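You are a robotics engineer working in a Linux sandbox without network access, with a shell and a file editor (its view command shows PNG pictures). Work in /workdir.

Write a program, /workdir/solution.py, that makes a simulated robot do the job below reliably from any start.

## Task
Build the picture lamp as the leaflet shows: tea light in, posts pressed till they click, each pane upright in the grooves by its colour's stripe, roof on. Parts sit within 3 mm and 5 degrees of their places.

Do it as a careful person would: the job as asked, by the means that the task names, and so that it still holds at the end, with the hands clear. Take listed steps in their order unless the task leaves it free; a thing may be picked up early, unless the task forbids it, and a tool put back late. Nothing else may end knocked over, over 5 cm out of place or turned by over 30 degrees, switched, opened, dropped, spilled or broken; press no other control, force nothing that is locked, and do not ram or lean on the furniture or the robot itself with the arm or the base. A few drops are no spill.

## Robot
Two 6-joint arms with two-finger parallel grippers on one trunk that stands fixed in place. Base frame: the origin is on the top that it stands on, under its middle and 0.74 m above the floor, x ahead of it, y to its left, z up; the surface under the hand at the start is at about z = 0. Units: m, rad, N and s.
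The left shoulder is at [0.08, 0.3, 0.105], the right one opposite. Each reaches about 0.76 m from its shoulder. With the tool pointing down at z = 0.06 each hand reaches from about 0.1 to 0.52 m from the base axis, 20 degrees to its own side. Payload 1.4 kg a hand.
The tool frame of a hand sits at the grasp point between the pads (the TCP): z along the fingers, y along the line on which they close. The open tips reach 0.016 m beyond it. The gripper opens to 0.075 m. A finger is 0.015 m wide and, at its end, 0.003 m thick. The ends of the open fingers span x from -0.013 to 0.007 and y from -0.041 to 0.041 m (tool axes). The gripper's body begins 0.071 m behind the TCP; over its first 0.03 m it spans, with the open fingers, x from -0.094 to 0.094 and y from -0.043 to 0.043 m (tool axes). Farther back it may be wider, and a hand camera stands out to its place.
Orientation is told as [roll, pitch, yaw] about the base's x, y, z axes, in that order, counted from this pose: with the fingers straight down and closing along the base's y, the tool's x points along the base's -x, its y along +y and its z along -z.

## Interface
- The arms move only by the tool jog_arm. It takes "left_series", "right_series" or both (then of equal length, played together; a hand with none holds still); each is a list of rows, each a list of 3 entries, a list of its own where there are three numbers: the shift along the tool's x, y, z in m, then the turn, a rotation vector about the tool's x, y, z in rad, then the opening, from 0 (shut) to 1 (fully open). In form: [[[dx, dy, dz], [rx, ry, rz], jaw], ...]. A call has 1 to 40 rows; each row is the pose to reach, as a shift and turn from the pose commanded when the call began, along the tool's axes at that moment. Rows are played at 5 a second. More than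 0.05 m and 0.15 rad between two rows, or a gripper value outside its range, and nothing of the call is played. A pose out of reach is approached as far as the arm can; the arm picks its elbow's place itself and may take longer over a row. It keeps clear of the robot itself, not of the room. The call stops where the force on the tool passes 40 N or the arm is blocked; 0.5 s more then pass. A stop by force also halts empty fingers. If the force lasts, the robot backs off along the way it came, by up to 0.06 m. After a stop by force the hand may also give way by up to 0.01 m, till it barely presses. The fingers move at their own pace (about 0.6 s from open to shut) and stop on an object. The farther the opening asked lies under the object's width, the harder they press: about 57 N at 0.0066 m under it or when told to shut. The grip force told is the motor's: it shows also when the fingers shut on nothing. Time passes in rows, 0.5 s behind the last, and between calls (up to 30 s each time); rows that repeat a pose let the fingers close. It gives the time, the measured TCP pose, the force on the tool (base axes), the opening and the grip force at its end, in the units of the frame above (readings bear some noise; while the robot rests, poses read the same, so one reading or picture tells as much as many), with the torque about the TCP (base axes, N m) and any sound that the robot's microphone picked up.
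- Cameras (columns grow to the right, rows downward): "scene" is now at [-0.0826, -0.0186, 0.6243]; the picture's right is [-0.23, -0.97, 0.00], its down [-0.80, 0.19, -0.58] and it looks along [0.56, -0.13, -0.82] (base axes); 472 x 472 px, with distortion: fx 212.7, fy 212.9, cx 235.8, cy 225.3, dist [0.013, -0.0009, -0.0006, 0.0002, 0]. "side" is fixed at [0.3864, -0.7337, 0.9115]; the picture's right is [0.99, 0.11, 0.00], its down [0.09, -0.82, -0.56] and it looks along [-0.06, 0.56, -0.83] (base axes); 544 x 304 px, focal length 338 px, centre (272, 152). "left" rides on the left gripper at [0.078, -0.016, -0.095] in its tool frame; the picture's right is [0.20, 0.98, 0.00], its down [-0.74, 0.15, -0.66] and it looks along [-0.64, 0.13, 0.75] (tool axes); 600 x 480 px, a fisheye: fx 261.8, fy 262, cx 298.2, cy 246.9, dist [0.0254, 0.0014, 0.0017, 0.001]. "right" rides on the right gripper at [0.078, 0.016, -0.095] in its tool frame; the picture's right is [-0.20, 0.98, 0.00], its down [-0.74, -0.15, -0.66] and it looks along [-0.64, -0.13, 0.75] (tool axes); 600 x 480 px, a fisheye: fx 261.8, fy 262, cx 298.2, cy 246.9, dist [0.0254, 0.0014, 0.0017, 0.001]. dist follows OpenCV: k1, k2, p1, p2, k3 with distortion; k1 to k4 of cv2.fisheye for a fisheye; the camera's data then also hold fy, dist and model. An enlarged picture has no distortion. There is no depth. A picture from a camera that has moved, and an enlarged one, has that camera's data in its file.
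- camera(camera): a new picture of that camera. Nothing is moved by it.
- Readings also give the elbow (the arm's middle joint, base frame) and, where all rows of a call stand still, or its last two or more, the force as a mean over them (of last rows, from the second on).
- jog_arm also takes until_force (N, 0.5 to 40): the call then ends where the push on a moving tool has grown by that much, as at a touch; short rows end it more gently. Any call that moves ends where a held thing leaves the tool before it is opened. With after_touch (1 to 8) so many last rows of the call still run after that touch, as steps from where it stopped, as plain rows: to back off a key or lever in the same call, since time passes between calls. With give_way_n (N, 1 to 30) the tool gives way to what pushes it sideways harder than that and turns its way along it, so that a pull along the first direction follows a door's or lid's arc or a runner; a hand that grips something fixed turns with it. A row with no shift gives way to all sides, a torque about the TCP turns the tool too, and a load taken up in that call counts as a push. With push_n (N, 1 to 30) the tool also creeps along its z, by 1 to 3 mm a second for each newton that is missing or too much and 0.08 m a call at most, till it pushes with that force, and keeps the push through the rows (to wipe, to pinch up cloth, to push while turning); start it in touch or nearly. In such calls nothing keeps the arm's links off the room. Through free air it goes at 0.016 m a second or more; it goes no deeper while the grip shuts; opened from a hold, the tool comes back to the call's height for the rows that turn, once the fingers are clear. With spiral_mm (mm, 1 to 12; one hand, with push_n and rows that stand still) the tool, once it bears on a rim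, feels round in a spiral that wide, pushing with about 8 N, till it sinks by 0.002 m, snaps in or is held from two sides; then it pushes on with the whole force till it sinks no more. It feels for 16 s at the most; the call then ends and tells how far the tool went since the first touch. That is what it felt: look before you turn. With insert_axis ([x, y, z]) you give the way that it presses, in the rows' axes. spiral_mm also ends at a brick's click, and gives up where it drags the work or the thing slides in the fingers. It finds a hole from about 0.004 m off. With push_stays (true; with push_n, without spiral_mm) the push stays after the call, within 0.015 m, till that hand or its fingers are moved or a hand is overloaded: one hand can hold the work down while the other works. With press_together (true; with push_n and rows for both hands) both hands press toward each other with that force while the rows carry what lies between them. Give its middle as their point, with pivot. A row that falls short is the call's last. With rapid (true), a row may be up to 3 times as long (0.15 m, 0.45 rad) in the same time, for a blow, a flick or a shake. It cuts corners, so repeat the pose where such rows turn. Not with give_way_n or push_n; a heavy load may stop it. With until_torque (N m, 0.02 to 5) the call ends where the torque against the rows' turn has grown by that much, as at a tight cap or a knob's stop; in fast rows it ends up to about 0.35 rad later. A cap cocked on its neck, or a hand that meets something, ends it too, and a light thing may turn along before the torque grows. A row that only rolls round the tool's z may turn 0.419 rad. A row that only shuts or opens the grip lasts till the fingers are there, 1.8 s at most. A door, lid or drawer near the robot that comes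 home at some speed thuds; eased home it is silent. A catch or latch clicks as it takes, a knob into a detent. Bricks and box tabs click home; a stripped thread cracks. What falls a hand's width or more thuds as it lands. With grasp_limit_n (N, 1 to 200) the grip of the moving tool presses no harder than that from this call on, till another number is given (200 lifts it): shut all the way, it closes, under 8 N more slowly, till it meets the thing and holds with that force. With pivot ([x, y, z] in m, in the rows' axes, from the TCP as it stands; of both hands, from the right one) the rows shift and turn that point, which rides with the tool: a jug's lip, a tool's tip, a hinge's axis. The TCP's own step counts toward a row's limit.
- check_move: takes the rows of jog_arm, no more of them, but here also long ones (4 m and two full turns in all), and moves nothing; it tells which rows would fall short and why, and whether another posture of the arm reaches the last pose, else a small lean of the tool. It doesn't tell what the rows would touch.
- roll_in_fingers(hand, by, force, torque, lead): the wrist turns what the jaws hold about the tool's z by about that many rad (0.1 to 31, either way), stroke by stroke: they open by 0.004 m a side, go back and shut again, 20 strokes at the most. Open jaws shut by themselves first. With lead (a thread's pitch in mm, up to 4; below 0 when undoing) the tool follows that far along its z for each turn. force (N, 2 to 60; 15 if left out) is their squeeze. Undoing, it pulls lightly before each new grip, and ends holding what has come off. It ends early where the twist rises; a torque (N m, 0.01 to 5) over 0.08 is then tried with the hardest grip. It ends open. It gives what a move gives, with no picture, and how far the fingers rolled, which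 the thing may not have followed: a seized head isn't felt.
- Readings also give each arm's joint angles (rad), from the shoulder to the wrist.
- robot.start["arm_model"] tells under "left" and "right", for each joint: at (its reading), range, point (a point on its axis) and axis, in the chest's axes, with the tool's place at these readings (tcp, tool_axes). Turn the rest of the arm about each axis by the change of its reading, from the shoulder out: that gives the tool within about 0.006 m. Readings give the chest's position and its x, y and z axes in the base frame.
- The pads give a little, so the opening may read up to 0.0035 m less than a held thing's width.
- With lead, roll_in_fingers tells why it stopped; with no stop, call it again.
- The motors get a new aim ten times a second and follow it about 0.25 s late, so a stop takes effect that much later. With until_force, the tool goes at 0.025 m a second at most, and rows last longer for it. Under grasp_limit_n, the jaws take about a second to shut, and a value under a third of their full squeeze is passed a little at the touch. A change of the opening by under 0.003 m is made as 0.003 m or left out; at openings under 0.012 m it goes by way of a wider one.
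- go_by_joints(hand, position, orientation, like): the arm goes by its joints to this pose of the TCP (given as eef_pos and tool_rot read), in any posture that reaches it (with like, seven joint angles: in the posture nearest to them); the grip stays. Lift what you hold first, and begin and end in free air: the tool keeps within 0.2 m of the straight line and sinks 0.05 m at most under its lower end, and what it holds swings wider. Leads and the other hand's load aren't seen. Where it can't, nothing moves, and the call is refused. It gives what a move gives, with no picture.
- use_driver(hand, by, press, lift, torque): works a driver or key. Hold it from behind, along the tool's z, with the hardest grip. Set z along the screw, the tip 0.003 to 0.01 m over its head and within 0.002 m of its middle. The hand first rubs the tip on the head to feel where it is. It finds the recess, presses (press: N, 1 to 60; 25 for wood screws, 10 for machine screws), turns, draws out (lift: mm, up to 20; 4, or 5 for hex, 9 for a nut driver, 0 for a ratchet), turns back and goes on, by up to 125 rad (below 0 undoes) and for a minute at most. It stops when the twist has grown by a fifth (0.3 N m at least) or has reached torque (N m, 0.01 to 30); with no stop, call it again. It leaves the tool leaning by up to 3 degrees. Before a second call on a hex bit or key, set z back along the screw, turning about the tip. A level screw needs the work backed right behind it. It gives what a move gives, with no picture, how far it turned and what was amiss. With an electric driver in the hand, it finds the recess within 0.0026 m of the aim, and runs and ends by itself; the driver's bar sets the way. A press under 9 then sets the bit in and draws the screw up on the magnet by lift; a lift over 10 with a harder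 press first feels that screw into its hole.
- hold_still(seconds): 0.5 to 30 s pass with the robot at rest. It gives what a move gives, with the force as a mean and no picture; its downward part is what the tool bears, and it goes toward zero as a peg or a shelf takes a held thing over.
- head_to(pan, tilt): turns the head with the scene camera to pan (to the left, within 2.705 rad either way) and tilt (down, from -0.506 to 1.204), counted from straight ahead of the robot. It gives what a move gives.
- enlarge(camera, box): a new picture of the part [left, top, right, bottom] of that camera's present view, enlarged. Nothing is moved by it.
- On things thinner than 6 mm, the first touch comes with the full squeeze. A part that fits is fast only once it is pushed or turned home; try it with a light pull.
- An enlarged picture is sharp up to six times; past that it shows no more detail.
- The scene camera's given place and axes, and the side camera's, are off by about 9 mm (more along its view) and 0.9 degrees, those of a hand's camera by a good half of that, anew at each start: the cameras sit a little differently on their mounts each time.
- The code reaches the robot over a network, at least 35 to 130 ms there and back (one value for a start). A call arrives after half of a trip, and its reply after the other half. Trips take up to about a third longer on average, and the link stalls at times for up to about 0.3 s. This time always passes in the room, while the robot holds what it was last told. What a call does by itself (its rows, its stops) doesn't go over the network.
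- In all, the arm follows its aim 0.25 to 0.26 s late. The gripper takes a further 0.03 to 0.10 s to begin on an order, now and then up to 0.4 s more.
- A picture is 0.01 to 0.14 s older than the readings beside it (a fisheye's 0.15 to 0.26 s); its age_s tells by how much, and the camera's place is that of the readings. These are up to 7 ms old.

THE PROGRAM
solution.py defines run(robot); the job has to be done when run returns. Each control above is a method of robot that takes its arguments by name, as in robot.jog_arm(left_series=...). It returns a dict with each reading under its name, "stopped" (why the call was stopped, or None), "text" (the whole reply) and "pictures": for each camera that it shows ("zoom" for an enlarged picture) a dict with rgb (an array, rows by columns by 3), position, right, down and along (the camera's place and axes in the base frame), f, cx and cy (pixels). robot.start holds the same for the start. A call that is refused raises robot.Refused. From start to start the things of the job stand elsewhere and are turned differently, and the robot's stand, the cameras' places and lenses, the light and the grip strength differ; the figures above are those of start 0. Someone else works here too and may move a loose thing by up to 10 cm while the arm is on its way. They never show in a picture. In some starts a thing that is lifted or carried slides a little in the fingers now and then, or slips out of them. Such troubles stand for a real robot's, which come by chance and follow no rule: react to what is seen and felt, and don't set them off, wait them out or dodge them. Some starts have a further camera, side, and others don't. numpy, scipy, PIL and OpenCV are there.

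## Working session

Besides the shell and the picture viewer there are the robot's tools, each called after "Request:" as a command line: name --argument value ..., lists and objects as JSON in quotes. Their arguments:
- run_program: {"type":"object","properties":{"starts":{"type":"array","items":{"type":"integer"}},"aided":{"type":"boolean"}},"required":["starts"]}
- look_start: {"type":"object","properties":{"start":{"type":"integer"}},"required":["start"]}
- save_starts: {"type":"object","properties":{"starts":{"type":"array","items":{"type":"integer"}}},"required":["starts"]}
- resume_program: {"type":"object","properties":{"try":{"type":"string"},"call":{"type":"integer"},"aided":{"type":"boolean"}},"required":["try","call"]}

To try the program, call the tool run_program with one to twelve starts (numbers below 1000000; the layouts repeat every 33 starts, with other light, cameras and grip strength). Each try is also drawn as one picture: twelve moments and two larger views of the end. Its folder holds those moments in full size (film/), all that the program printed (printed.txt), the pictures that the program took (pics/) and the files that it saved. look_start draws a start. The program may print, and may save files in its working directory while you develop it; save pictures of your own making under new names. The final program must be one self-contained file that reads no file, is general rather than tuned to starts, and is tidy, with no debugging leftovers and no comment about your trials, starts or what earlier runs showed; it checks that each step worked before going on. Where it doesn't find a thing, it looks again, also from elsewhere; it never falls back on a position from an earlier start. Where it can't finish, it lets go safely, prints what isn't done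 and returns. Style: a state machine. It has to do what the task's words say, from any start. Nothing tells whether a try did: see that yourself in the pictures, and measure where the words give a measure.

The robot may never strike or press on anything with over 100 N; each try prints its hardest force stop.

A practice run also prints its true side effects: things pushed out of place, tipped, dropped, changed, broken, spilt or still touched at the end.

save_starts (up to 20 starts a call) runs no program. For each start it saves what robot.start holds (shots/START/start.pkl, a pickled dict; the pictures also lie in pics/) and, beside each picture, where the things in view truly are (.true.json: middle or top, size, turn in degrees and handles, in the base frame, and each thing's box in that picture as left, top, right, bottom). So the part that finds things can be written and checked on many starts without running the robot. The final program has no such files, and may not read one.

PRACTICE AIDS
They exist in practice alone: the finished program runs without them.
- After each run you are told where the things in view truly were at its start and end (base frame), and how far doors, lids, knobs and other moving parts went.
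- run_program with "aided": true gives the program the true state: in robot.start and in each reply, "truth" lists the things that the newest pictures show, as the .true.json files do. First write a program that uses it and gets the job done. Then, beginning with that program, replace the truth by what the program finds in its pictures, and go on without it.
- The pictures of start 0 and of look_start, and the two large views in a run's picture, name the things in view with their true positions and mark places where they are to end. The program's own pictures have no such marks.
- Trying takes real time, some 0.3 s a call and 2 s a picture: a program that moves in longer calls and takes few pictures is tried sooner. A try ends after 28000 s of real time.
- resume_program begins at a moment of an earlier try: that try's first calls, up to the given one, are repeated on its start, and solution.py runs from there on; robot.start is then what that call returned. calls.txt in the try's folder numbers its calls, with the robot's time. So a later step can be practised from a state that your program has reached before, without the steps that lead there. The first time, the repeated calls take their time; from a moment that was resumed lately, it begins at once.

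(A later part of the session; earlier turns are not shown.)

View /workdir/out/a.png

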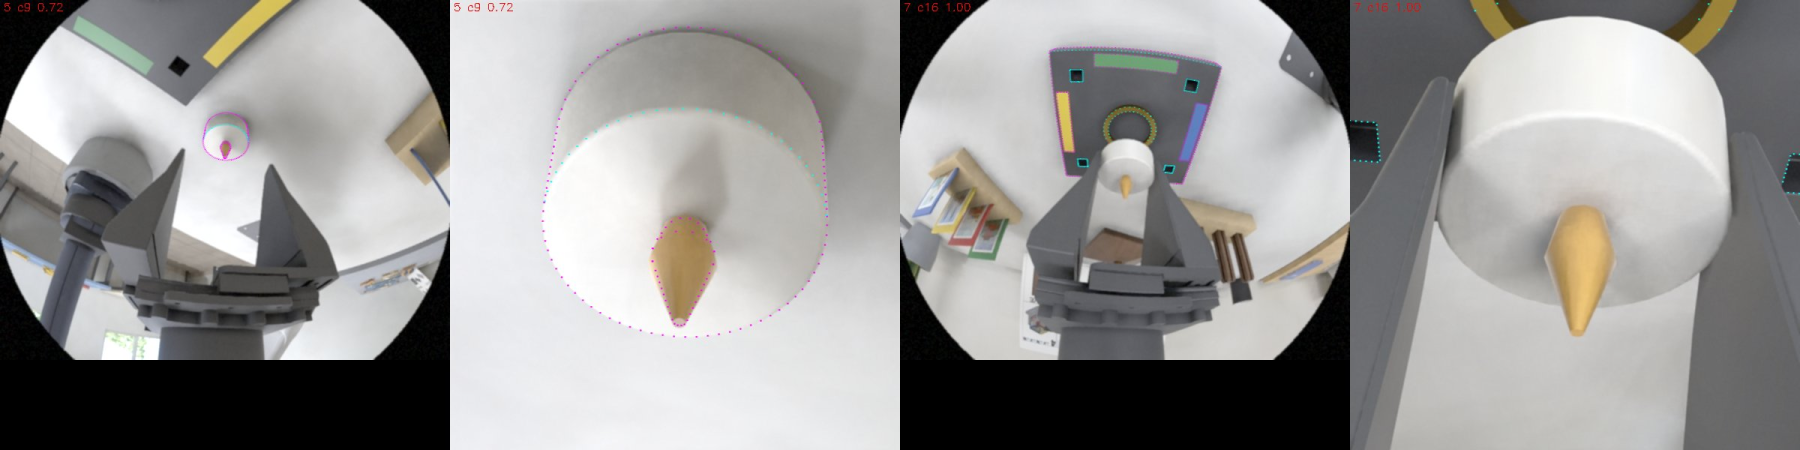

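```bash
cd /workdir && wc -l src/*.py dev/*.py
```

```text
   155 src/a_geometry.py
   145 src/b_shapes.py
   106 src/c_parts.py
   251 src/d_vision.py
   100 src/f_room.py
   172 src/g_arm.py
    78 src/h_world.py
   235 src/i_plans.py
    87 src/j_bench.py
   240 src/l_job.py
    15 dev/aid.py
    57 dev/ba.py
     6 dev/build.py
     9 dev/ed.py
    17 dev/exp1.py
    23 dev/exp2.py
    16 dev/exp3.py
    45 dev/exp4.py
    58 dev/fingerfit.py
    46 dev/fit_base.py
     8 dev/fits.py
    96 dev/hook.py
    54 dev/kin.py
  1587 dev/lamp.py
    35 dev/meas.py
    88 dev/mo.py
    17 dev/mont.py
    18 dev/plan_all.py
   120 dev/proto.py
    13 dev/raw.py
    12 dev/show.py
    74 dev/study.py
    39 dev/study2.py
    13 dev/summ.py
    26 dev/t.py
    13 dev/truth.py
    21 dev/vis.py
  4095 total
```

```bash
cd /workdir && cat src/a_geometry.py src/b_shapes.py src/c_parts.py
```

```text
"""Builds the picture lamp: tea light, four posts, four panes, roof.

The head camera finds the parts. Each hand camera then measures them by fitting edge models, which
also tells how far the hand truly is from its readings. A planner picks the arm and the grasp, the
part in the fingers is lined up by sight, and the last millimetre is found by feel.
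"""
import collections
import dataclasses
import functools
import itertools

import cv2
import numpy as np
from scipy.spatial.transform import Rotation

MM = 0.001
UP = np.array([0.0, 0.0, 1.0])
SIDES = ("left", "right")


# ---------------------------------------------------------------- poses

def rot(vector):
    return Rotation.from_rotvec(vector).as_matrix()


def rotvec(R):
    return Rotation.from_matrix(R).as_rotvec()


def rx(a):
    c, s = np.cos(a), np.sin(a)
    return np.array([[1, 0, 0], [0, c, -s], [0, s, c]])


def ry(a):
    c, s = np.cos(a), np.sin(a)
    return np.array([[c, 0, s], [0, 1, 0], [-s, 0, c]])


def rz(a):
    c, s = np.cos(a), np.sin(a)
    return np.array([[c, -s, 0], [s, c, 0], [0, 0, 1]])


def pose(position=(0, 0, 0), R=None):
    T = np.eye(4)
    T[:3, 3] = position
    if R is not None:
        T[:3, :3] = R
    return T


def inv(T):
    return pose(-T[:3, :3].T @ T[:3, 3], T[:3, :3].T)


def apply(T, points):
    return np.asarray(points, float) @ T[:3, :3].T + T[:3, 3]


def shifted(T, shift):
    return pose(T[:3, 3] + shift, T[:3, :3])


def twist(x, centre):
    """The motion that turns by x[3:] about centre and then shifts by x[:3]."""
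    R = rot(x[3:])
    return pose(centre - R @ centre + x[:3], R)


def gap(A, B):
    """Shift and rotation vector, in the outer axes, that take pose A to pose B."""
    return np.append(B[:3, 3] - A[:3, 3], rotvec(B[:3, :3] @ A[:3, :3].T))


def heading(T):
    return np.arctan2(T[1, 0] - T[0, 1], T[0, 0] + T[1, 1])


def levelled(T):
    """The pose of a thing that stands on the table, nearest to T."""
    return pose([T[0, 3], T[1, 3], 0.0], rz(heading(T)))


def lean_of(T):
    return np.arccos(np.clip(T[2, 2], -1, 1))


def norm(v):
    return np.linalg.norm(v, axis=-1)


def unit(v):
    return v / (norm(v)[..., None] + 1e-12)


def corners(low, high):
    return np.array(list(itertools.product(*zip(low, high))), float)


# ---------------------------------------------------------------- kinematics
# Joints, the same for both arms: yaw, shoulder, elbow, wrist pitch, wrist lean, roll.

DOWN = np.diag([-1.0, 1.0, -1.0])
SHOULDER = {"left": np.array([0.06, 0.3, 0.105]), "right": np.array([0.06, -0.3, 0.105])}
SHOULDER_AHEAD, UPPER_ARM, FOREARM, FOREARM_BEND, WRIST = 0.02, 0.264, 0.25224, 0.2402, 0.0739
WRIST_TO_TCP = np.array([0.044, 0.0, 0.1663])
JOINT_LOW = np.array([-1.9, -1.0, 0.5, -1.536, -1.536, -2.059])
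JOINT_HIGH = np.array([1.9, 2.0, 3.0, 1.536, 1.536, 2.059])


def links(side, q):
    """Shoulder, elbow, the pose of the wrist's link and the pose of the tool."""
    Z = rz(q[0])
    shoulder = SHOULDER[side] + Z[:, 0] * SHOULDER_AHEAD
    elbow = shoulder + (Z @ ry(q[1]))[:, 2] * UPPER_ARM
    wrist = pose(elbow + (Z @ ry(q[1] + q[2] - FOREARM_BEND))[:, 2] * FOREARM, Z @ ry(q[1] + q[2] + q[3]))
    R = wrist[:3, :3] @ rx(q[4]) @ rz(q[5])
    return shoulder, elbow, wrist, pose(wrist[:3, 3] + wrist[:3, 2] * WRIST + R @ WRIST_TO_TCP, R)


def forward(side, q):
    return links(side, q)[3]


def joints(side, T):
    """The joint angles for a tool pose; beyond reach, those of the stretched arm."""
    hub = T[:3, 3] - T[:3, :3] @ WRIST_TO_TCP - SHOULDER[side]
    yaw = np.arctan2(hub[1], hub[0])
    M = rz(-yaw) @ T[:3, :3]
    pitch = (np.arctan2(M[0, 2], M[2, 2]) + np.pi / 2) % (2 * np.pi) - np.pi / 2
    x = np.hypot(hub[0], hub[1]) - SHOULDER_AHEAD - WRIST * np.sin(pitch)
    z = hub[2] - WRIST * np.cos(pitch)
    cosine = np.clip((x * x + z * z - UPPER_ARM ** 2 - FOREARM ** 2) / (2 * UPPER_ARM * FOREARM), -1, 1)
    bend = np.arccos(cosine)
    lift = np.arctan2(x, z) - np.arctan2(FOREARM * np.sin(bend), UPPER_ARM + FOREARM * cosine)
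    elbow = bend + FOREARM_BEND
    return np.array([yaw, lift, elbow, pitch - lift - elbow,
                     np.arcsin(np.clip(-M[1, 2], -1, 1)), np.arctan2(M[1, 0], M[1, 1])])


def slack(q):
    """How far the joint nearest to its end is from it."""
    return np.minimum(q - JOINT_LOW, JOINT_HIGH - q).min()


def eased(side, T, margin=0.08):
    """The pose T, leant outward about the TCP as far as the wrist's pitch calls for."""
    for _ in range(50):
        q = joints(side, T)
        if q[3] < JOINT_HIGH[3] - margin:
            break
        T = pose(T[:3, 3], rot(rz(q[0])[:, 1] * -0.02) @ T[:3, :3])
    return T
# ---------------------------------------------------------------- colours

LIGHT, DARK, RED, GREEN, BLUE, YELLOW, WOOD, BROWN, BRASS, FLAME = range(10)
PANE_COLOURS = {RED: "red", GREEN: "green", BLUE: "blue", YELLOW: "yellow"}
# Per material: the range of its brightness (the table's is 1), its tint as (R-G, G-B) / (R+G+B),
# the range of that tint's strength, and how far a tint may stray.
MATERIALS = {
    LIGHT: ((0.55, 1.6), (0.0, 0.0), (0, 1), 0.022),
    DARK: ((0.0, 0.42), (0.0, -0.005), (0, 1), 0.03),
    RED: ((0.12, 0.7), (0.40, 0.0), (0.55, 1.3), 0.04),
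    GREEN: ((0.12, 0.65), (-0.2, 0.17), (0.45, 1.4), 0.04),
    BLUE: ((0.15, 0.75), (-0.1, -0.23), (0.5, 1.4), 0.04),
    YELLOW: ((0.3, 1.0), (0.07, 0.29), (0.65, 1.25), 0.028),
    WOOD: ((0.42, 1.0), (0.06, 0.09), (0.75, 1.4), 0.018),
    BROWN: ((0.06, 0.5), (0.125, 0.07), (0.5, 1.4), 0.025),
    BRASS: ((0.08, 0.6), (0.11, 0.27), (0.65, 1.3), 0.035),
    FLAME: ((0.55, 1.2), (0.12, 0.18), (0.7, 1.35), 0.022),
}
LEVELS, BRIGHTEST = 64, 1.6


def colour_table():
    """For each colour, how likely each material is to show it."""
    steps = ((np.arange(LEVELS, dtype=np.float32) + 0.5) / LEVELS) ** 2 * BRIGHTEST
    r, g, b = (c.ravel() for c in np.meshgrid(steps, steps, steps, indexing="ij"))
    level = (r + g + b) / 3
    tint = np.stack([r - g, g - b], 1) / (3 * level + 0.06)[:, None]
    table = np.zeros((len(level), len(MATERIALS)), np.float32)
    for material, (levels, middle, strengths, spread) in MATERIALS.items():
        middle = np.array(middle)
        strength = np.clip(tint @ middle / (middle @ middle + 1e-9), *strengths)
        stray = norm(tint - strength[:, None] * middle) / (spread + 0.002 / (level + 0.03))
        shade = (level - np.clip(level, *levels)) / 0.05
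        table[:, material] = np.exp(-0.5 * (stray ** 2 + shade ** 2))
    return table / (0.05 + np.maximum(table.sum(1, keepdims=True), table.max(1, keepdims=True)))


COLOUR_TABLE = colour_table()


def colour_index(rgb):
    steps = np.minimum(np.sqrt(np.maximum(rgb, 0) / BRIGHTEST) * LEVELS, LEVELS - 1).astype(np.int32)
    return (steps[..., 0] * LEVELS + steps[..., 1]) * LEVELS + steps[..., 2]


# ---------------------------------------------------------------- shapes

def oblong(x0, x1, y0, y1, z):
    return np.array([[x0, y0, z], [x1, y0, z], [x1, y1, z], [x0, y1, z]]) * MM


def square(half, z):
    return oblong(-half, half, -half, half, z)


def circle(radius, z, count=36):
    a = np.arange(count) * 2 * np.pi / count
    return np.stack([radius * np.cos(a), radius * np.sin(a), np.full(count, z)], 1) * MM


QUARTERS = [rz(k * np.pi / 2) for k in range(4)]
SMOOTH, CREASE, OUTLINE = range(3)


class Shape:
    """A rigid part made of convex solids, with points sampled along its edges and over its faces."""

    def __init__(self, pitch):
        self.pitch = pitch * MM
        self.solids, self.edge_rows, self.face_rows, self.vertices = [], [], [], []

    def edge(self, a, b, n1, n2, outward, material, kind):
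        count = max(1, round(norm(b - a) / self.pitch))
        for t in (np.arange(count) + 0.5) / count:
            self.edge_rows.append([*(a + (b - a) * t), *unit(b - a), *n1, *n2, *unit(outward), material, kind])

    def face(self, loop, normal, material):
        """Spreads points over a convex polygon, as many as its area calls for."""
        middle, rng = loop.mean(0), np.random.default_rng(len(self.face_rows))
        for a, b in zip(loop, np.roll(loop, -1, 0)):
            area = norm(np.cross(a - middle, b - middle)) / 2
            for _ in range(int(area / (2.5 * self.pitch) ** 2 + rng.random())):
                weights = rng.dirichlet([1.3, 1, 1])
                self.face_rows.append([*(weights @ [middle, a, b]), *normal, material])

    def solid(self, lower, upper, material, sides=CREASE, rims=CREASE, top=True):
        """A convex solid between two loops that run anticlockwise about the way from lower to upper."""
        count = len(lower)
        walls = [np.array([lower[i], lower[(i + 1) % count], upper[(i + 1) % count], upper[i]])
                 for i in range(count)]
        loops = walls + [lower[::-1], upper]
        normals = [unit(np.cross(loop, np.roll(loop, -1, 0)).sum(0)) for loop in loops]
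        self.solids.append((np.array([[*n, -n @ loop.mean(0)] for n, loop in zip(normals, loops)]), material))
        self.vertices += [*lower, *upper]
        for loop, normal in list(zip(loops, normals))[:None if top else -1]:
            self.face(loop, normal, material)
        for wall, n, before in zip(walls, normals, np.roll(normals[:count], 1, 0)):
            self.edge(wall[0], wall[3], n, before, n + before, material, sides)
            self.edge(wall[0], wall[1], n, normals[-2], n + normals[-2], material, rims)
            self.edge(wall[3], wall[2], n, normals[-1], n + normals[-1], material, rims)

    def mark(self, loop, material, kind=OUTLINE, inside=True):
        """A flat loop, seen from the side on which it runs anticlockwise, with the material inside or outside."""
        normal = unit(np.cross(loop, np.roll(loop, -1, 0)).sum(0))
        for a, b in zip(loop, np.roll(loop, -1, 0)):
            self.edge(a, b, normal, normal, np.cross(b - a, normal) * (1 if inside else -1), material, kind)

    def done(self, blocks=None):
        """Drops the points that are buried in the part itself, and packs the rest into arrays.

        blocks: the boxes that fill the part's room, each as half length, half width, foot and top.
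        """
        edges, faces = np.array(self.edge_rows), np.array(self.face_rows)
        for planes, material in self.solids:
            def buried(points):
                return (points @ planes[:, :3].T + planes[:, 3]).max(1) < 0.05 * MM
            edges = edges[~(buried(edges[:, :3] + edges[:, 12:15] * 0.15 * MM) & (edges[:, 15] == material)
                            & (norm(edges[:, 6:9] - edges[:, 9:12]) > 0))]
            faces = faces[~buried(faces[:, :3] + faces[:, 3:6] * 0.15 * MM)]
        self.edges, self.faces = edges, faces
        self.planes = np.vstack([planes for planes, _ in self.solids])
        self.materials = np.array([material for _, material in self.solids])
        self.first_plane = np.cumsum([0] + [len(planes) for planes, _ in self.solids[:-1]])
        self.low, self.high = np.min(self.vertices, 0), np.max(self.vertices, 0)
        self.box = corners(self.low, self.high)
        spans = [np.array([[-x, -y, foot], [x, y, top]]) * MM for x, y, foot, top in blocks or ()]
        self.blocks = [(pose((low + high) / 2), (high - low) / 2) for low, high in spans or [(self.low, self.high)]]
        return self

    def hides(self, points, eye, material=None):
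        """Which points this part, or its solids of one material, hides from the eye; all in the part's frame."""
        reach = norm(self.high - self.low) / 2
        middle, rays = (self.low + self.high) / 2, eye - points
        along = np.clip(((middle - points) * rays).sum(1) / (rays ** 2).sum(1), 0, 1)
        near = norm(points + rays * along[:, None] - middle) < reach
        hidden = np.zeros(len(points), bool)
        if near.any():
            start = points[near] @ self.planes[:, :3].T + self.planes[:, 3]
            rate = rays[near] @ self.planes[:, :3].T + 1e-12
            cross = -start / rate
            enter = np.maximum.reduceat(np.where(rate < 0, cross, 0), self.first_plane, 1)
            leave = np.minimum.reduceat(np.where(rate > 0, cross, 1), self.first_plane, 1)
            counted = (self.materials == material) | (material is None)
            hidden[near] = ((np.maximum(enter, 0) < np.minimum(leave, 1)) & counted).any(1)
        return hidden
# ---------------------------------------------------------------- the parts (measures in mm)

DECK, RING_TOP, SOCKET = 19.0, 25.0, 48.0
POST_LENGTH, PEG, POST_HALF = 110.0, 10.0, 8.0
PANE_HALF, PANE_THICK, PANE_HEIGHT = 43.5, 3.0, 98.0
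LIGHT_RADIUS, LIGHT_HEIGHT = 19.0, 18.7
ROOF_HEIGHT, KNOB_RADIUS, KNOB_FOOT, ROOF_SEAT = 56.0, 10.0, 36.0, 8.0
POST_SLOTS, PANE_SLOTS, SLOT_FLOOR = (-67.5, -22.5, 22.5, 67.5), (-63.0, -21.0, 21.0, 63.0), 5.0
# Sections of a finger along the tool's z: z, its span in x, its inner and outer face.
FINGER = np.array([(-48, -61.4, 7.5, 3.1, 23), (-11.3, -28.3, 7.4, 0.8, 7.6), (2.1, -16.2, 7.2, 0, 5.4),
                   (16, -3.7, 7.3, 0, 2.8)])


def base_shape(colours):
    """The base, with stripes of these colours on its sides +x, +y, -x and -y."""
    shape = Shape(3)
    shape.solid(square(70, 3), square(70, DECK), DARK)
    for R, colour in zip(QUARTERS, colours):
        shape.solid(oblong(56, 67.1, -33.1, 33.1, DECK) @ R.T, oblong(56, 67.1, -33.1, 33.1, DECK + 0.6) @ R.T,
                    colour, SMOOTH, SMOOTH)
        shape.pitch = 1.2 * MM
        shape.mark((square(5.4, DECK) + [SOCKET * MM, SOCKET * MM, 0]) @ R.T, DARK, CREASE)
        shape.pitch = 3 * MM
    shape.mark(circle(24.1, RING_TOP), BRASS, CREASE)
    shape.mark(circle(19.8, RING_TOP), BRASS, CREASE, inside=False)
    return shape.done([(70, 70, 0, DECK)])


def post_shape():
    shape = Shape(1.2)
    neck = POST_LENGTH - 6
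    shape.solid(square(5, 0), square(5, PEG), BROWN, rims=SMOOTH)
    shape.pitch = 2 * MM
    shape.solid(square(4, PEG), square(4, POST_LENGTH), BROWN, SMOOTH, SMOOTH)
    for R in QUARTERS:
        foot, shoulder = (oblong(2.1, POST_HALF, 2.1, POST_HALF, z) @ R.T for z in (PEG, neck))
        shape.solid(foot, shoulder, BROWN)
        shape.solid(shoulder, oblong(3.4, 6.9, 3.4, 6.9, POST_LENGTH) @ R.T, BROWN)
    return shape.done()


def pane_shape(colour):
    shape = Shape(2.5)
    w, t = PANE_HALF, PANE_THICK / 2
    shape.solid(oblong(-w, w, -t, t, 0), oblong(-w, w, -t, t, PANE_HEIGHT), colour, SMOOTH, SMOOTH)
    shape.face_rows = [row for row in shape.face_rows if abs(row[0]) > 34 * MM or abs(row[2] - 49 * MM) > 40 * MM]
    for R in QUARTERS[::2]:
        window = np.array([[-34, -t, 9], [34, -t, 9], [34, -t, 89], [-34, -t, 89]]) * MM
        shape.mark(window @ R.T, colour, inside=False)
    return shape.done()


def light_shape():
    shape = Shape(1.5)
    shape.solid(circle(LIGHT_RADIUS, 0), circle(LIGHT_RADIUS, LIGHT_HEIGHT), LIGHT, SMOOTH)
    for (r0, z0), (r1, z1) in itertools.pairwise([(2.6, LIGHT_HEIGHT), (4.3, 23.5), (0.9, 35.8)]):
        shape.solid(circle(r0, z0, 12), circle(r1, z1, 12), FLAME, SMOOTH, SMOOTH)
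    return shape.done([(15, 15, 0, LIGHT_HEIGHT), (4, 4, 0, 36)])


def roof_shape():
    shape = Shape(3)
    shape.solid(square(61, 0), square(61, 10), BROWN)
    shape.solid(square(66, 10), square(66, 14), BROWN)
    shape.solid(square(66, 14), square(14, KNOB_FOOT), BROWN)
    shape.pitch = 1.5 * MM
    shape.solid(circle(KNOB_RADIUS, KNOB_FOOT, 24), circle(KNOB_RADIUS, ROOF_HEIGHT, 24), BRASS, SMOOTH, SMOOTH)
    return shape.done([(66, 66, 0, 16), (48, 48, 0, 22), (30, 30, 0, 29), (9, 9, 0, ROOF_HEIGHT)])


def block_shape(half_x, half_y, height):
    shape = Shape(3.5)
    shape.solid(*(oblong(-half_x, half_x, -half_y, half_y, z) for z in (0, height)), WOOD)
    return shape.done()


def leaflet_shape():
    """The board that leans toward the wall; the room behind it counts as filled."""
    shape = Shape(8)
    shape.solid(oblong(-210, 210, -96.5, -92, 0), oblong(-210, 210, 92, 96.5, 265), LIGHT, SMOOTH, SMOOTH)
    shape.done()
    shape.blocks = [(pose([0, 0, 0.1325], rx(-0.62)), np.array([0.21, 0.006, 0.164])),
                    (pose([0, 0.34, 0.5]), np.array([1.5, 0.2, 1.0]))]
    return shape


def finger_shape(sign):
    """One finger in the tool frame, with the jaws shut; sign tells on which side of y it lies."""
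    shape = Shape(2)
    loops = [oblong(x0, x1, *sorted((sign * inner, sign * outer)), z) for z, x0, x1, inner, outer in FINGER]
    for lower, upper in itertools.pairwise(loops):
        shape.solid(lower, upper, DARK, SMOOTH, SMOOTH)
    shape.edge_rows = [row for row in shape.edge_rows if abs(row[5]) > 0.3 or row[2] > 15.9 * MM]
    return shape.done()


def palm_shape():
    shape = Shape(20)
    shape.solid(oblong(-94, 8, -48, 48, -85), oblong(-94, 8, -48, 48, -58), DARK)
    return shape.done()


POST, TEA_LIGHT, ROOF, LEAFLET, PALM = post_shape(), light_shape(), roof_shape(), leaflet_shape(), palm_shape()
PANES = {colour: pane_shape(colour) for colour in PANE_COLOURS}
POST_HOLDER, PANE_HOLDER = block_shape(95, 30, 30), block_shape(55, 80, 24)
FINGERS = {sign: finger_shape(sign) for sign in (-1, 1)}
```

```bash
cd /workdir && cat src/d_vision.py
```

```text
# ---------------------------------------------------------------- pictures
# A "body" is a pair: a shape and its pose.

class Lens:
    """A camera's projection and its place as the readings give it."""

    def __init__(self, data):
        U, _, V = np.linalg.svd(np.array([data["right"], data["down"], data["along"]], float).T)
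        self.T = pose(data["position"], U @ V)
        self.focal = np.array([data["f"], data.get("fy") or data["f"]])
        self.centre = np.array([data["cx"], data["cy"]]) - 0.5
        self.size = np.array(data["rgb"].shape[1::-1])
        self.model, self.dist = data.get("model"), data.get("dist")

    def pixels(self, points):
        """Where points, given in the camera's axes, fall in the picture."""
        k, xy = self.dist, points[..., :2]
        if self.model == "fisheye":
            radius = norm(xy) + 1e-12
            a = np.arctan2(radius, points[..., 2])
            xy = xy * (a * (1 + k[0] * a ** 2 + k[1] * a ** 4 + k[2] * a ** 6 + k[3] * a ** 8) / radius)[..., None]
        else:
            xy = xy / np.maximum(points[..., 2:], 1e-3)
            if k is not None:
                r2 = np.minimum((xy ** 2).sum(-1, keepdims=True), 4)
                xy = xy * (1 + k[0] * r2 + k[1] * r2 ** 2)
        return xy * self.focal + self.centre

    def contains(self, uv, border=2):
        inside = ((uv >= border) & (uv <= self.size - 1 - border)).all(-1)
        return inside & (norm(uv - self.centre) < 0.48 * self.size[0]) if self.model == "fisheye" else inside


def table_colour(rgb):
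    """The colour of the grey table, which fills most of a wide picture."""
    pixels = cv2.blur(rgb, (5, 5))[::4, ::4].reshape(-1, 3).astype(np.float32) + 1
    level = pixels.mean(1)
    pixels = pixels[(np.ptp(pixels, axis=1) < 0.25 * level) & (level > 0.55 * np.percentile(level, 90))]
    return np.median(pixels / pixels.mean(1, keepdims=True), 0) * np.percentile(pixels.mean(1), 60)


class Picture(Lens):
    """A picture with its colours measured against the table's."""

    def __init__(self, data, white):
        super().__init__(data)
        self.rgb = cv2.GaussianBlur(data["rgb"].astype(np.float32), (0, 0), 0.7) / white.astype(np.float32)
        self.index = colour_index(cv2.GaussianBlur(self.rgb, (0, 0), 0.7))

    def likeness(self, points, materials):
        """How well the pixels at points (camera axes) match the materials, and which are in the picture."""
        uv = self.pixels(points)
        inside = self.contains(uv, 0)
        u, v = np.moveaxis(np.where(inside[..., None], uv + 0.5, 0).astype(np.int32), -1, 0)
        return COLOUR_TABLE[self.index[v, u], materials], inside


def hidden(points, eye, bodies, material=None):
    points = points + unit(eye - points) * 0.6 * MM
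    result = np.zeros(len(points), bool)
    for shape, T in bodies:
        back = inv(T)
        result[~result] = shape.hides(apply(back, points[~result]), apply(back, eye), material)
    return result


class Edges:
    """The edge points of some bodies that can be seen from an eye."""

    def __init__(self, bodies, eye, screens=()):
        rows = []
        for number, (shape, T) in enumerate(bodies):
            e = shape.edges
            view = apply(inv(T), eye) - e[:, :3]
            first, second = (e[:, 6:9] * view).sum(1) > 0, (e[:, 9:12] * view).sum(1) > 0
            outline = (first != second) | (first & (e[:, 16] == OUTLINE))
            keep = outline | (first & second & (e[:, 16] == CREASE))
            e, R = e[keep], T[:3, :3]
            rows.append(np.column_stack([apply(T, e[:, :3]), e[:, 3:6] @ R.T, e[:, 12:15] @ R.T, e[:, 15],
                                         outline[keep], np.full(len(e), number)]))
        rows = np.vstack(rows)
        across = unit(np.cross(rows[:, 3:6], eye - rows[:, :3]))
        across *= np.sign((across * rows[:, 6:9]).sum(1))[:, None]
        keep = ~hidden(rows[:, :3] + across * 0.1 * MM, eye, bodies)
        for side in (-1, 1):
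            keep[keep] = ~hidden((rows[:, :3] + side * across * 0.8 * MM)[keep], eye, screens)
        rows, self.across = rows[keep], across[keep]
        self.points, self.along = rows[:, :3], rows[:, 3:6]
        self.material, self.outline, self.body = rows[:, 9].astype(int), rows[:, 10] > 0, rows[:, 11].astype(int)


def face_points(bodies, eye, screens=()):
    """The points on the bodies' faces that can be seen from an eye, and their materials."""
    points, materials = [], []
    for shape, T in bodies:
        f = shape.faces
        f = f[(unit(apply(inv(T), eye) - f[:, :3]) * f[:, 3:6]).sum(1) > 0.15]
        points.append(apply(T, f[:, :3]))
        materials.append(f[:, 6].astype(int))
    points, materials = np.vstack(points), np.concatenate(materials)
    keep = ~hidden(points, eye, [*bodies, *screens])
    return points[keep], materials[keep]


class Sighting:
    """Where some edge points are found in a picture, sought within reach metres across their edges."""

    def __init__(self, picture, to_camera, edges, reach):
        uv, along, across = (picture.pixels(apply(to_camera, edges.points + step * 0.1 * MM))
                             for step in (0, edges.along, edges.across))
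        self.picture, self.inside = picture, picture.contains(uv, 4)
        self.scale = np.median(norm(across - uv)[self.inside]) / (0.1 * MM) if self.inside.any() else 1.0
        self.reach = np.clip(np.ceil(reach * self.scale), 2, 32)
        along = unit(along - uv)
        self.normal = np.stack([along[:, 1], -along[:, 0]], 1)
        self.normal *= np.sign((self.normal * (across - uv)).sum(1))[:, None]
        steps = np.arange(-self.reach - 2.5, self.reach + 2.6, 0.5)
        line = (uv[:, None] + self.normal[:, None] * steps[:, None]).astype(np.float32)
        profile = sum(cv2.remap(picture.rgb, line + np.float32(along[:, None] * aside), None, cv2.INTER_LINEAR,
                                borderMode=cv2.BORDER_REPLICATE) for aside in (-1.5, 0, 1.5)) / 3
        like = COLOUR_TABLE[colour_index(profile), edges.material[:, None]]
        contrast = norm(profile[:, 7:-3] - profile[:, 3:-7])
        strength = contrast / (0.25 + profile[:, 5:-5].mean(2))
        inner, outer, steps = like[:, :-10], like[:, 10:], steps[5:-5]
        fitting = np.where(edges.outline[:, None], (inner + 0.03) * (1.25 - outer), np.maximum(inner, outer) + 0.03)
        peak = np.zeros_like(contrast, bool)
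        peak[:, 1:-1] = (contrast[:, 1:-1] >= contrast[:, :-2]) & (contrast[:, 1:-1] > contrast[:, 2:])
        score = peak * (strength > 0.04) * np.minimum(strength, 0.5) * fitting * np.exp(-0.7 * (steps / self.reach) ** 2)
        row, best = np.arange(len(uv)), np.clip(score.argmax(1), 1, len(steps) - 2)
        a, b, c = (contrast[row, best + k] for k in (-1, 0, 1))
        offset = steps[best] + np.clip(0.25 * (a - c) / np.minimum(a - 2 * b + c, -1e-9), -0.25, 0.25)
        self.uv, self.found = uv + self.normal * offset[:, None], self.inside & (score[row, best] > 0.005)
        self.blur = max(0.45, 0.1 * MM * self.scale)

    def misses(self, points):
        """How many pixels the points, given in the camera's axes, lie off the edges that were found."""
        return ((self.picture.pixels(points) - self.uv) * self.normal).sum(1) * self.inside


COARSE, FINE = (10, 6, 4, 2.5, 1.5, 1), (4, 2.5, 1.5, 1, 0.6, 0.4)


class Fit:
    """Fits bodies that move as one to pictures taken from one place.

    spread: how far the bodies may be expected to be off, as shifts along and turns about the given axes;
    reaches: how many mm from the model each round seeks the edges.
    Results: motion (takes the bodies to where they are seen), centre and information (of a twist about
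    that centre), support (the share of the outline that was found; also per body, as shares and counts).
    """

    def __init__(self, pictures, camera, bodies, spread, screens=(), reaches=FINE, axes=np.eye(3), centre=None):
        self.motion, self.information = np.eye(4), np.zeros((6, 6))
        self.support, self.count = 0.0, 0
        self.shares, self.counts = np.zeros(len(bodies)), np.zeros(len(bodies))
        if centre is None:
            centre = np.mean([apply(T, shape.box).mean(0) for shape, T in bodies], 0)
        prior = np.kron(np.eye(2), axes).T / np.asarray(spread, float)[:, None]
        x, back = np.zeros(6), inv(camera)
        self.centre = centre
        for reach in reaches:
            start = twist(x, centre)
            edges = Edges([(shape, start @ T) for shape, T in bodies], camera[:3, 3], screens)
            if len(edges.points) < 8:
                return
            sightings = [Sighting(picture, back, edges, reach * MM) for picture in pictures]
            points = apply(inv(start), edges.points)

            def misses(x):
                seen = apply(back @ twist(x, centre), points)
                return np.concatenate([sighting.misses(seen) for sighting in sightings])

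            found = np.concatenate([sighting.found for sighting in sightings])
            span, blur = np.repeat([(sighting.reach, sighting.blur) for sighting in sightings], len(points), 0).T
            J = np.stack([misses(x + step) - misses(x) for step in np.eye(6) * 1e-5], 1) / 1e-5
            for share in np.geomspace(1 / 2, 1 / 6, 5):
                miss, scale = misses(x), np.maximum(span * share, blur)
                weight = found / (1 + (miss / scale) ** 2) ** 2 / (2 * scale) ** 2
                self.information = J.T @ (J * weight[:, None])
                x = x - np.linalg.solve(self.information + prior.T @ prior,
                                        J.T @ (weight * miss) + prior.T @ prior @ x)
        self.motion, self.centre = twist(x, centre), centre + x[:3]
        body = np.tile(edges.body, len(pictures))
        judged = np.concatenate([sighting.inside & edges.outline for sighting in sightings])
        hits = judged & found & (np.abs(misses(x)) < 2.5 * blur)
        self.counts = np.bincount(body[judged], minlength=len(bodies))
        self.shares = np.bincount(body[hits], minlength=len(bodies)) / np.maximum(self.counts, 1)
        self.count, self.support = int(judged.sum()), hits.sum() / max(judged.sum(), 1)


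class Pattern:
    """What colours to expect where on and around some bodies, each material weighing about the same."""

    def __init__(self, bodies, eye, screens=(), margin=3 * MM, most=260):
        points, materials = face_points(bodies, eye, screens)
        edges = Edges(bodies, eye, screens)
        groups = []
        for material in np.unique(np.append(materials, edges.material[edges.outline])):
            on, rim = points[materials == material], edges.outline & (edges.material == material)
            within, around = (edges.points[rim] + edges.across[rim] * step for step in (-1.2 * MM, margin))
            within, around = (at[hidden(eye + (at - eye) * 3, eye, bodies, material) == covered]
                              for at, covered in ((within, True), (around, False)))
            groups.append((np.vstack([on, within[~hidden(within + unit(eye - within) * 5 * MM, eye, bodies)]]),
                           material, 1))
            if material != LIGHT:
                groups.append((around, material, -1))
        groups = [group for group in groups if len(group[0])]
        shares = np.array([len(group[0]) for group in groups]) ** 0.5
        rows = [np.zeros((0, 5))]
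        for (points, material, sign), share in zip(groups, shares / max(shares.sum(), 1)):
            points = points[np.unique(np.linspace(0, len(points) - 1, int(most * share) + 1).astype(int))]
            rows.append(np.column_stack([points, np.full((len(points), 2), [material, sign * share / len(points)])]))
        rows = np.vstack(rows)
        self.points, self.material, self.weight = rows[:, :3], rows[:, 3].astype(int), rows[:, 4]

    def scores(self, picture, camera, motions):
        """From 0 to 1, how well the picture shows the pattern after each of the motions."""
        motions = (inv(camera) @ motions).astype(np.float32)
        points = self.points.astype(np.float32) @ motions[:, :3, :3].transpose(0, 2, 1) + motions[:, None, :3, 3]
        like, inside = picture.likeness(points, self.material)
        return np.where(inside, np.where(self.weight > 0, like, 1 - like), 0.4) @ np.abs(self.weight)


def grid(radius, step, axes=np.eye(3), levels=(0,)):
    """Shifts that fill a disc, or a stack of discs, as motions."""
    ticks = np.arange(-round(radius / step), round(radius / step) + 1) * step
    shifts = np.array(list(itertools.product(ticks, ticks, levels)))
    shifts = shifts[norm(shifts[:, :2]) <= radius + step / 2]
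    motions = np.tile(np.eye(4), (len(shifts), 1, 1))
    motions[:, :3, 3] = shifts @ axes.T
    return motions


def sweep(picture, camera, bodies, centre, radius, step, turns=(0,), screens=()):
    """Slides and turns bodies over the table; gives the motion that fits the picture best, and its score."""
    slides, best = grid(radius, step), (np.eye(4), -1)
    for turn in turns:
        swivel = twist(np.array([0, 0, 0, 0, 0, turn]), centre)
        pattern = Pattern([(shape, swivel @ T) for shape, T in bodies], camera[:3, 3], screens, max(step, 2.5 * MM))
        scores = pattern.scores(picture, camera, slides) - 0.01 * (norm(slides[:, :3, 3]) / radius) ** 2
        if scores.max() > best[1]:
            best = slides[scores.argmax()] @ swivel, scores.max()
    return best


def enlarged(robot, camera, lens, points):
    """An enlarged picture that holds the points, given in the camera's axes, as far as they are in view."""
    uv = np.clip(lens.pixels(points), 0, lens.size - 1)
    side = np.clip(np.ptp(uv, axis=0).max(), 60, lens.size.min() - 2)
    low = np.clip((uv.min(0) + uv.max(0) - side) / 2, 0, lens.size - 1 - side)
    return robot.enlarge(camera=camera, box=[int(v) for v in (*low, *(low + side))])["pictures"]["zoom"]
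```

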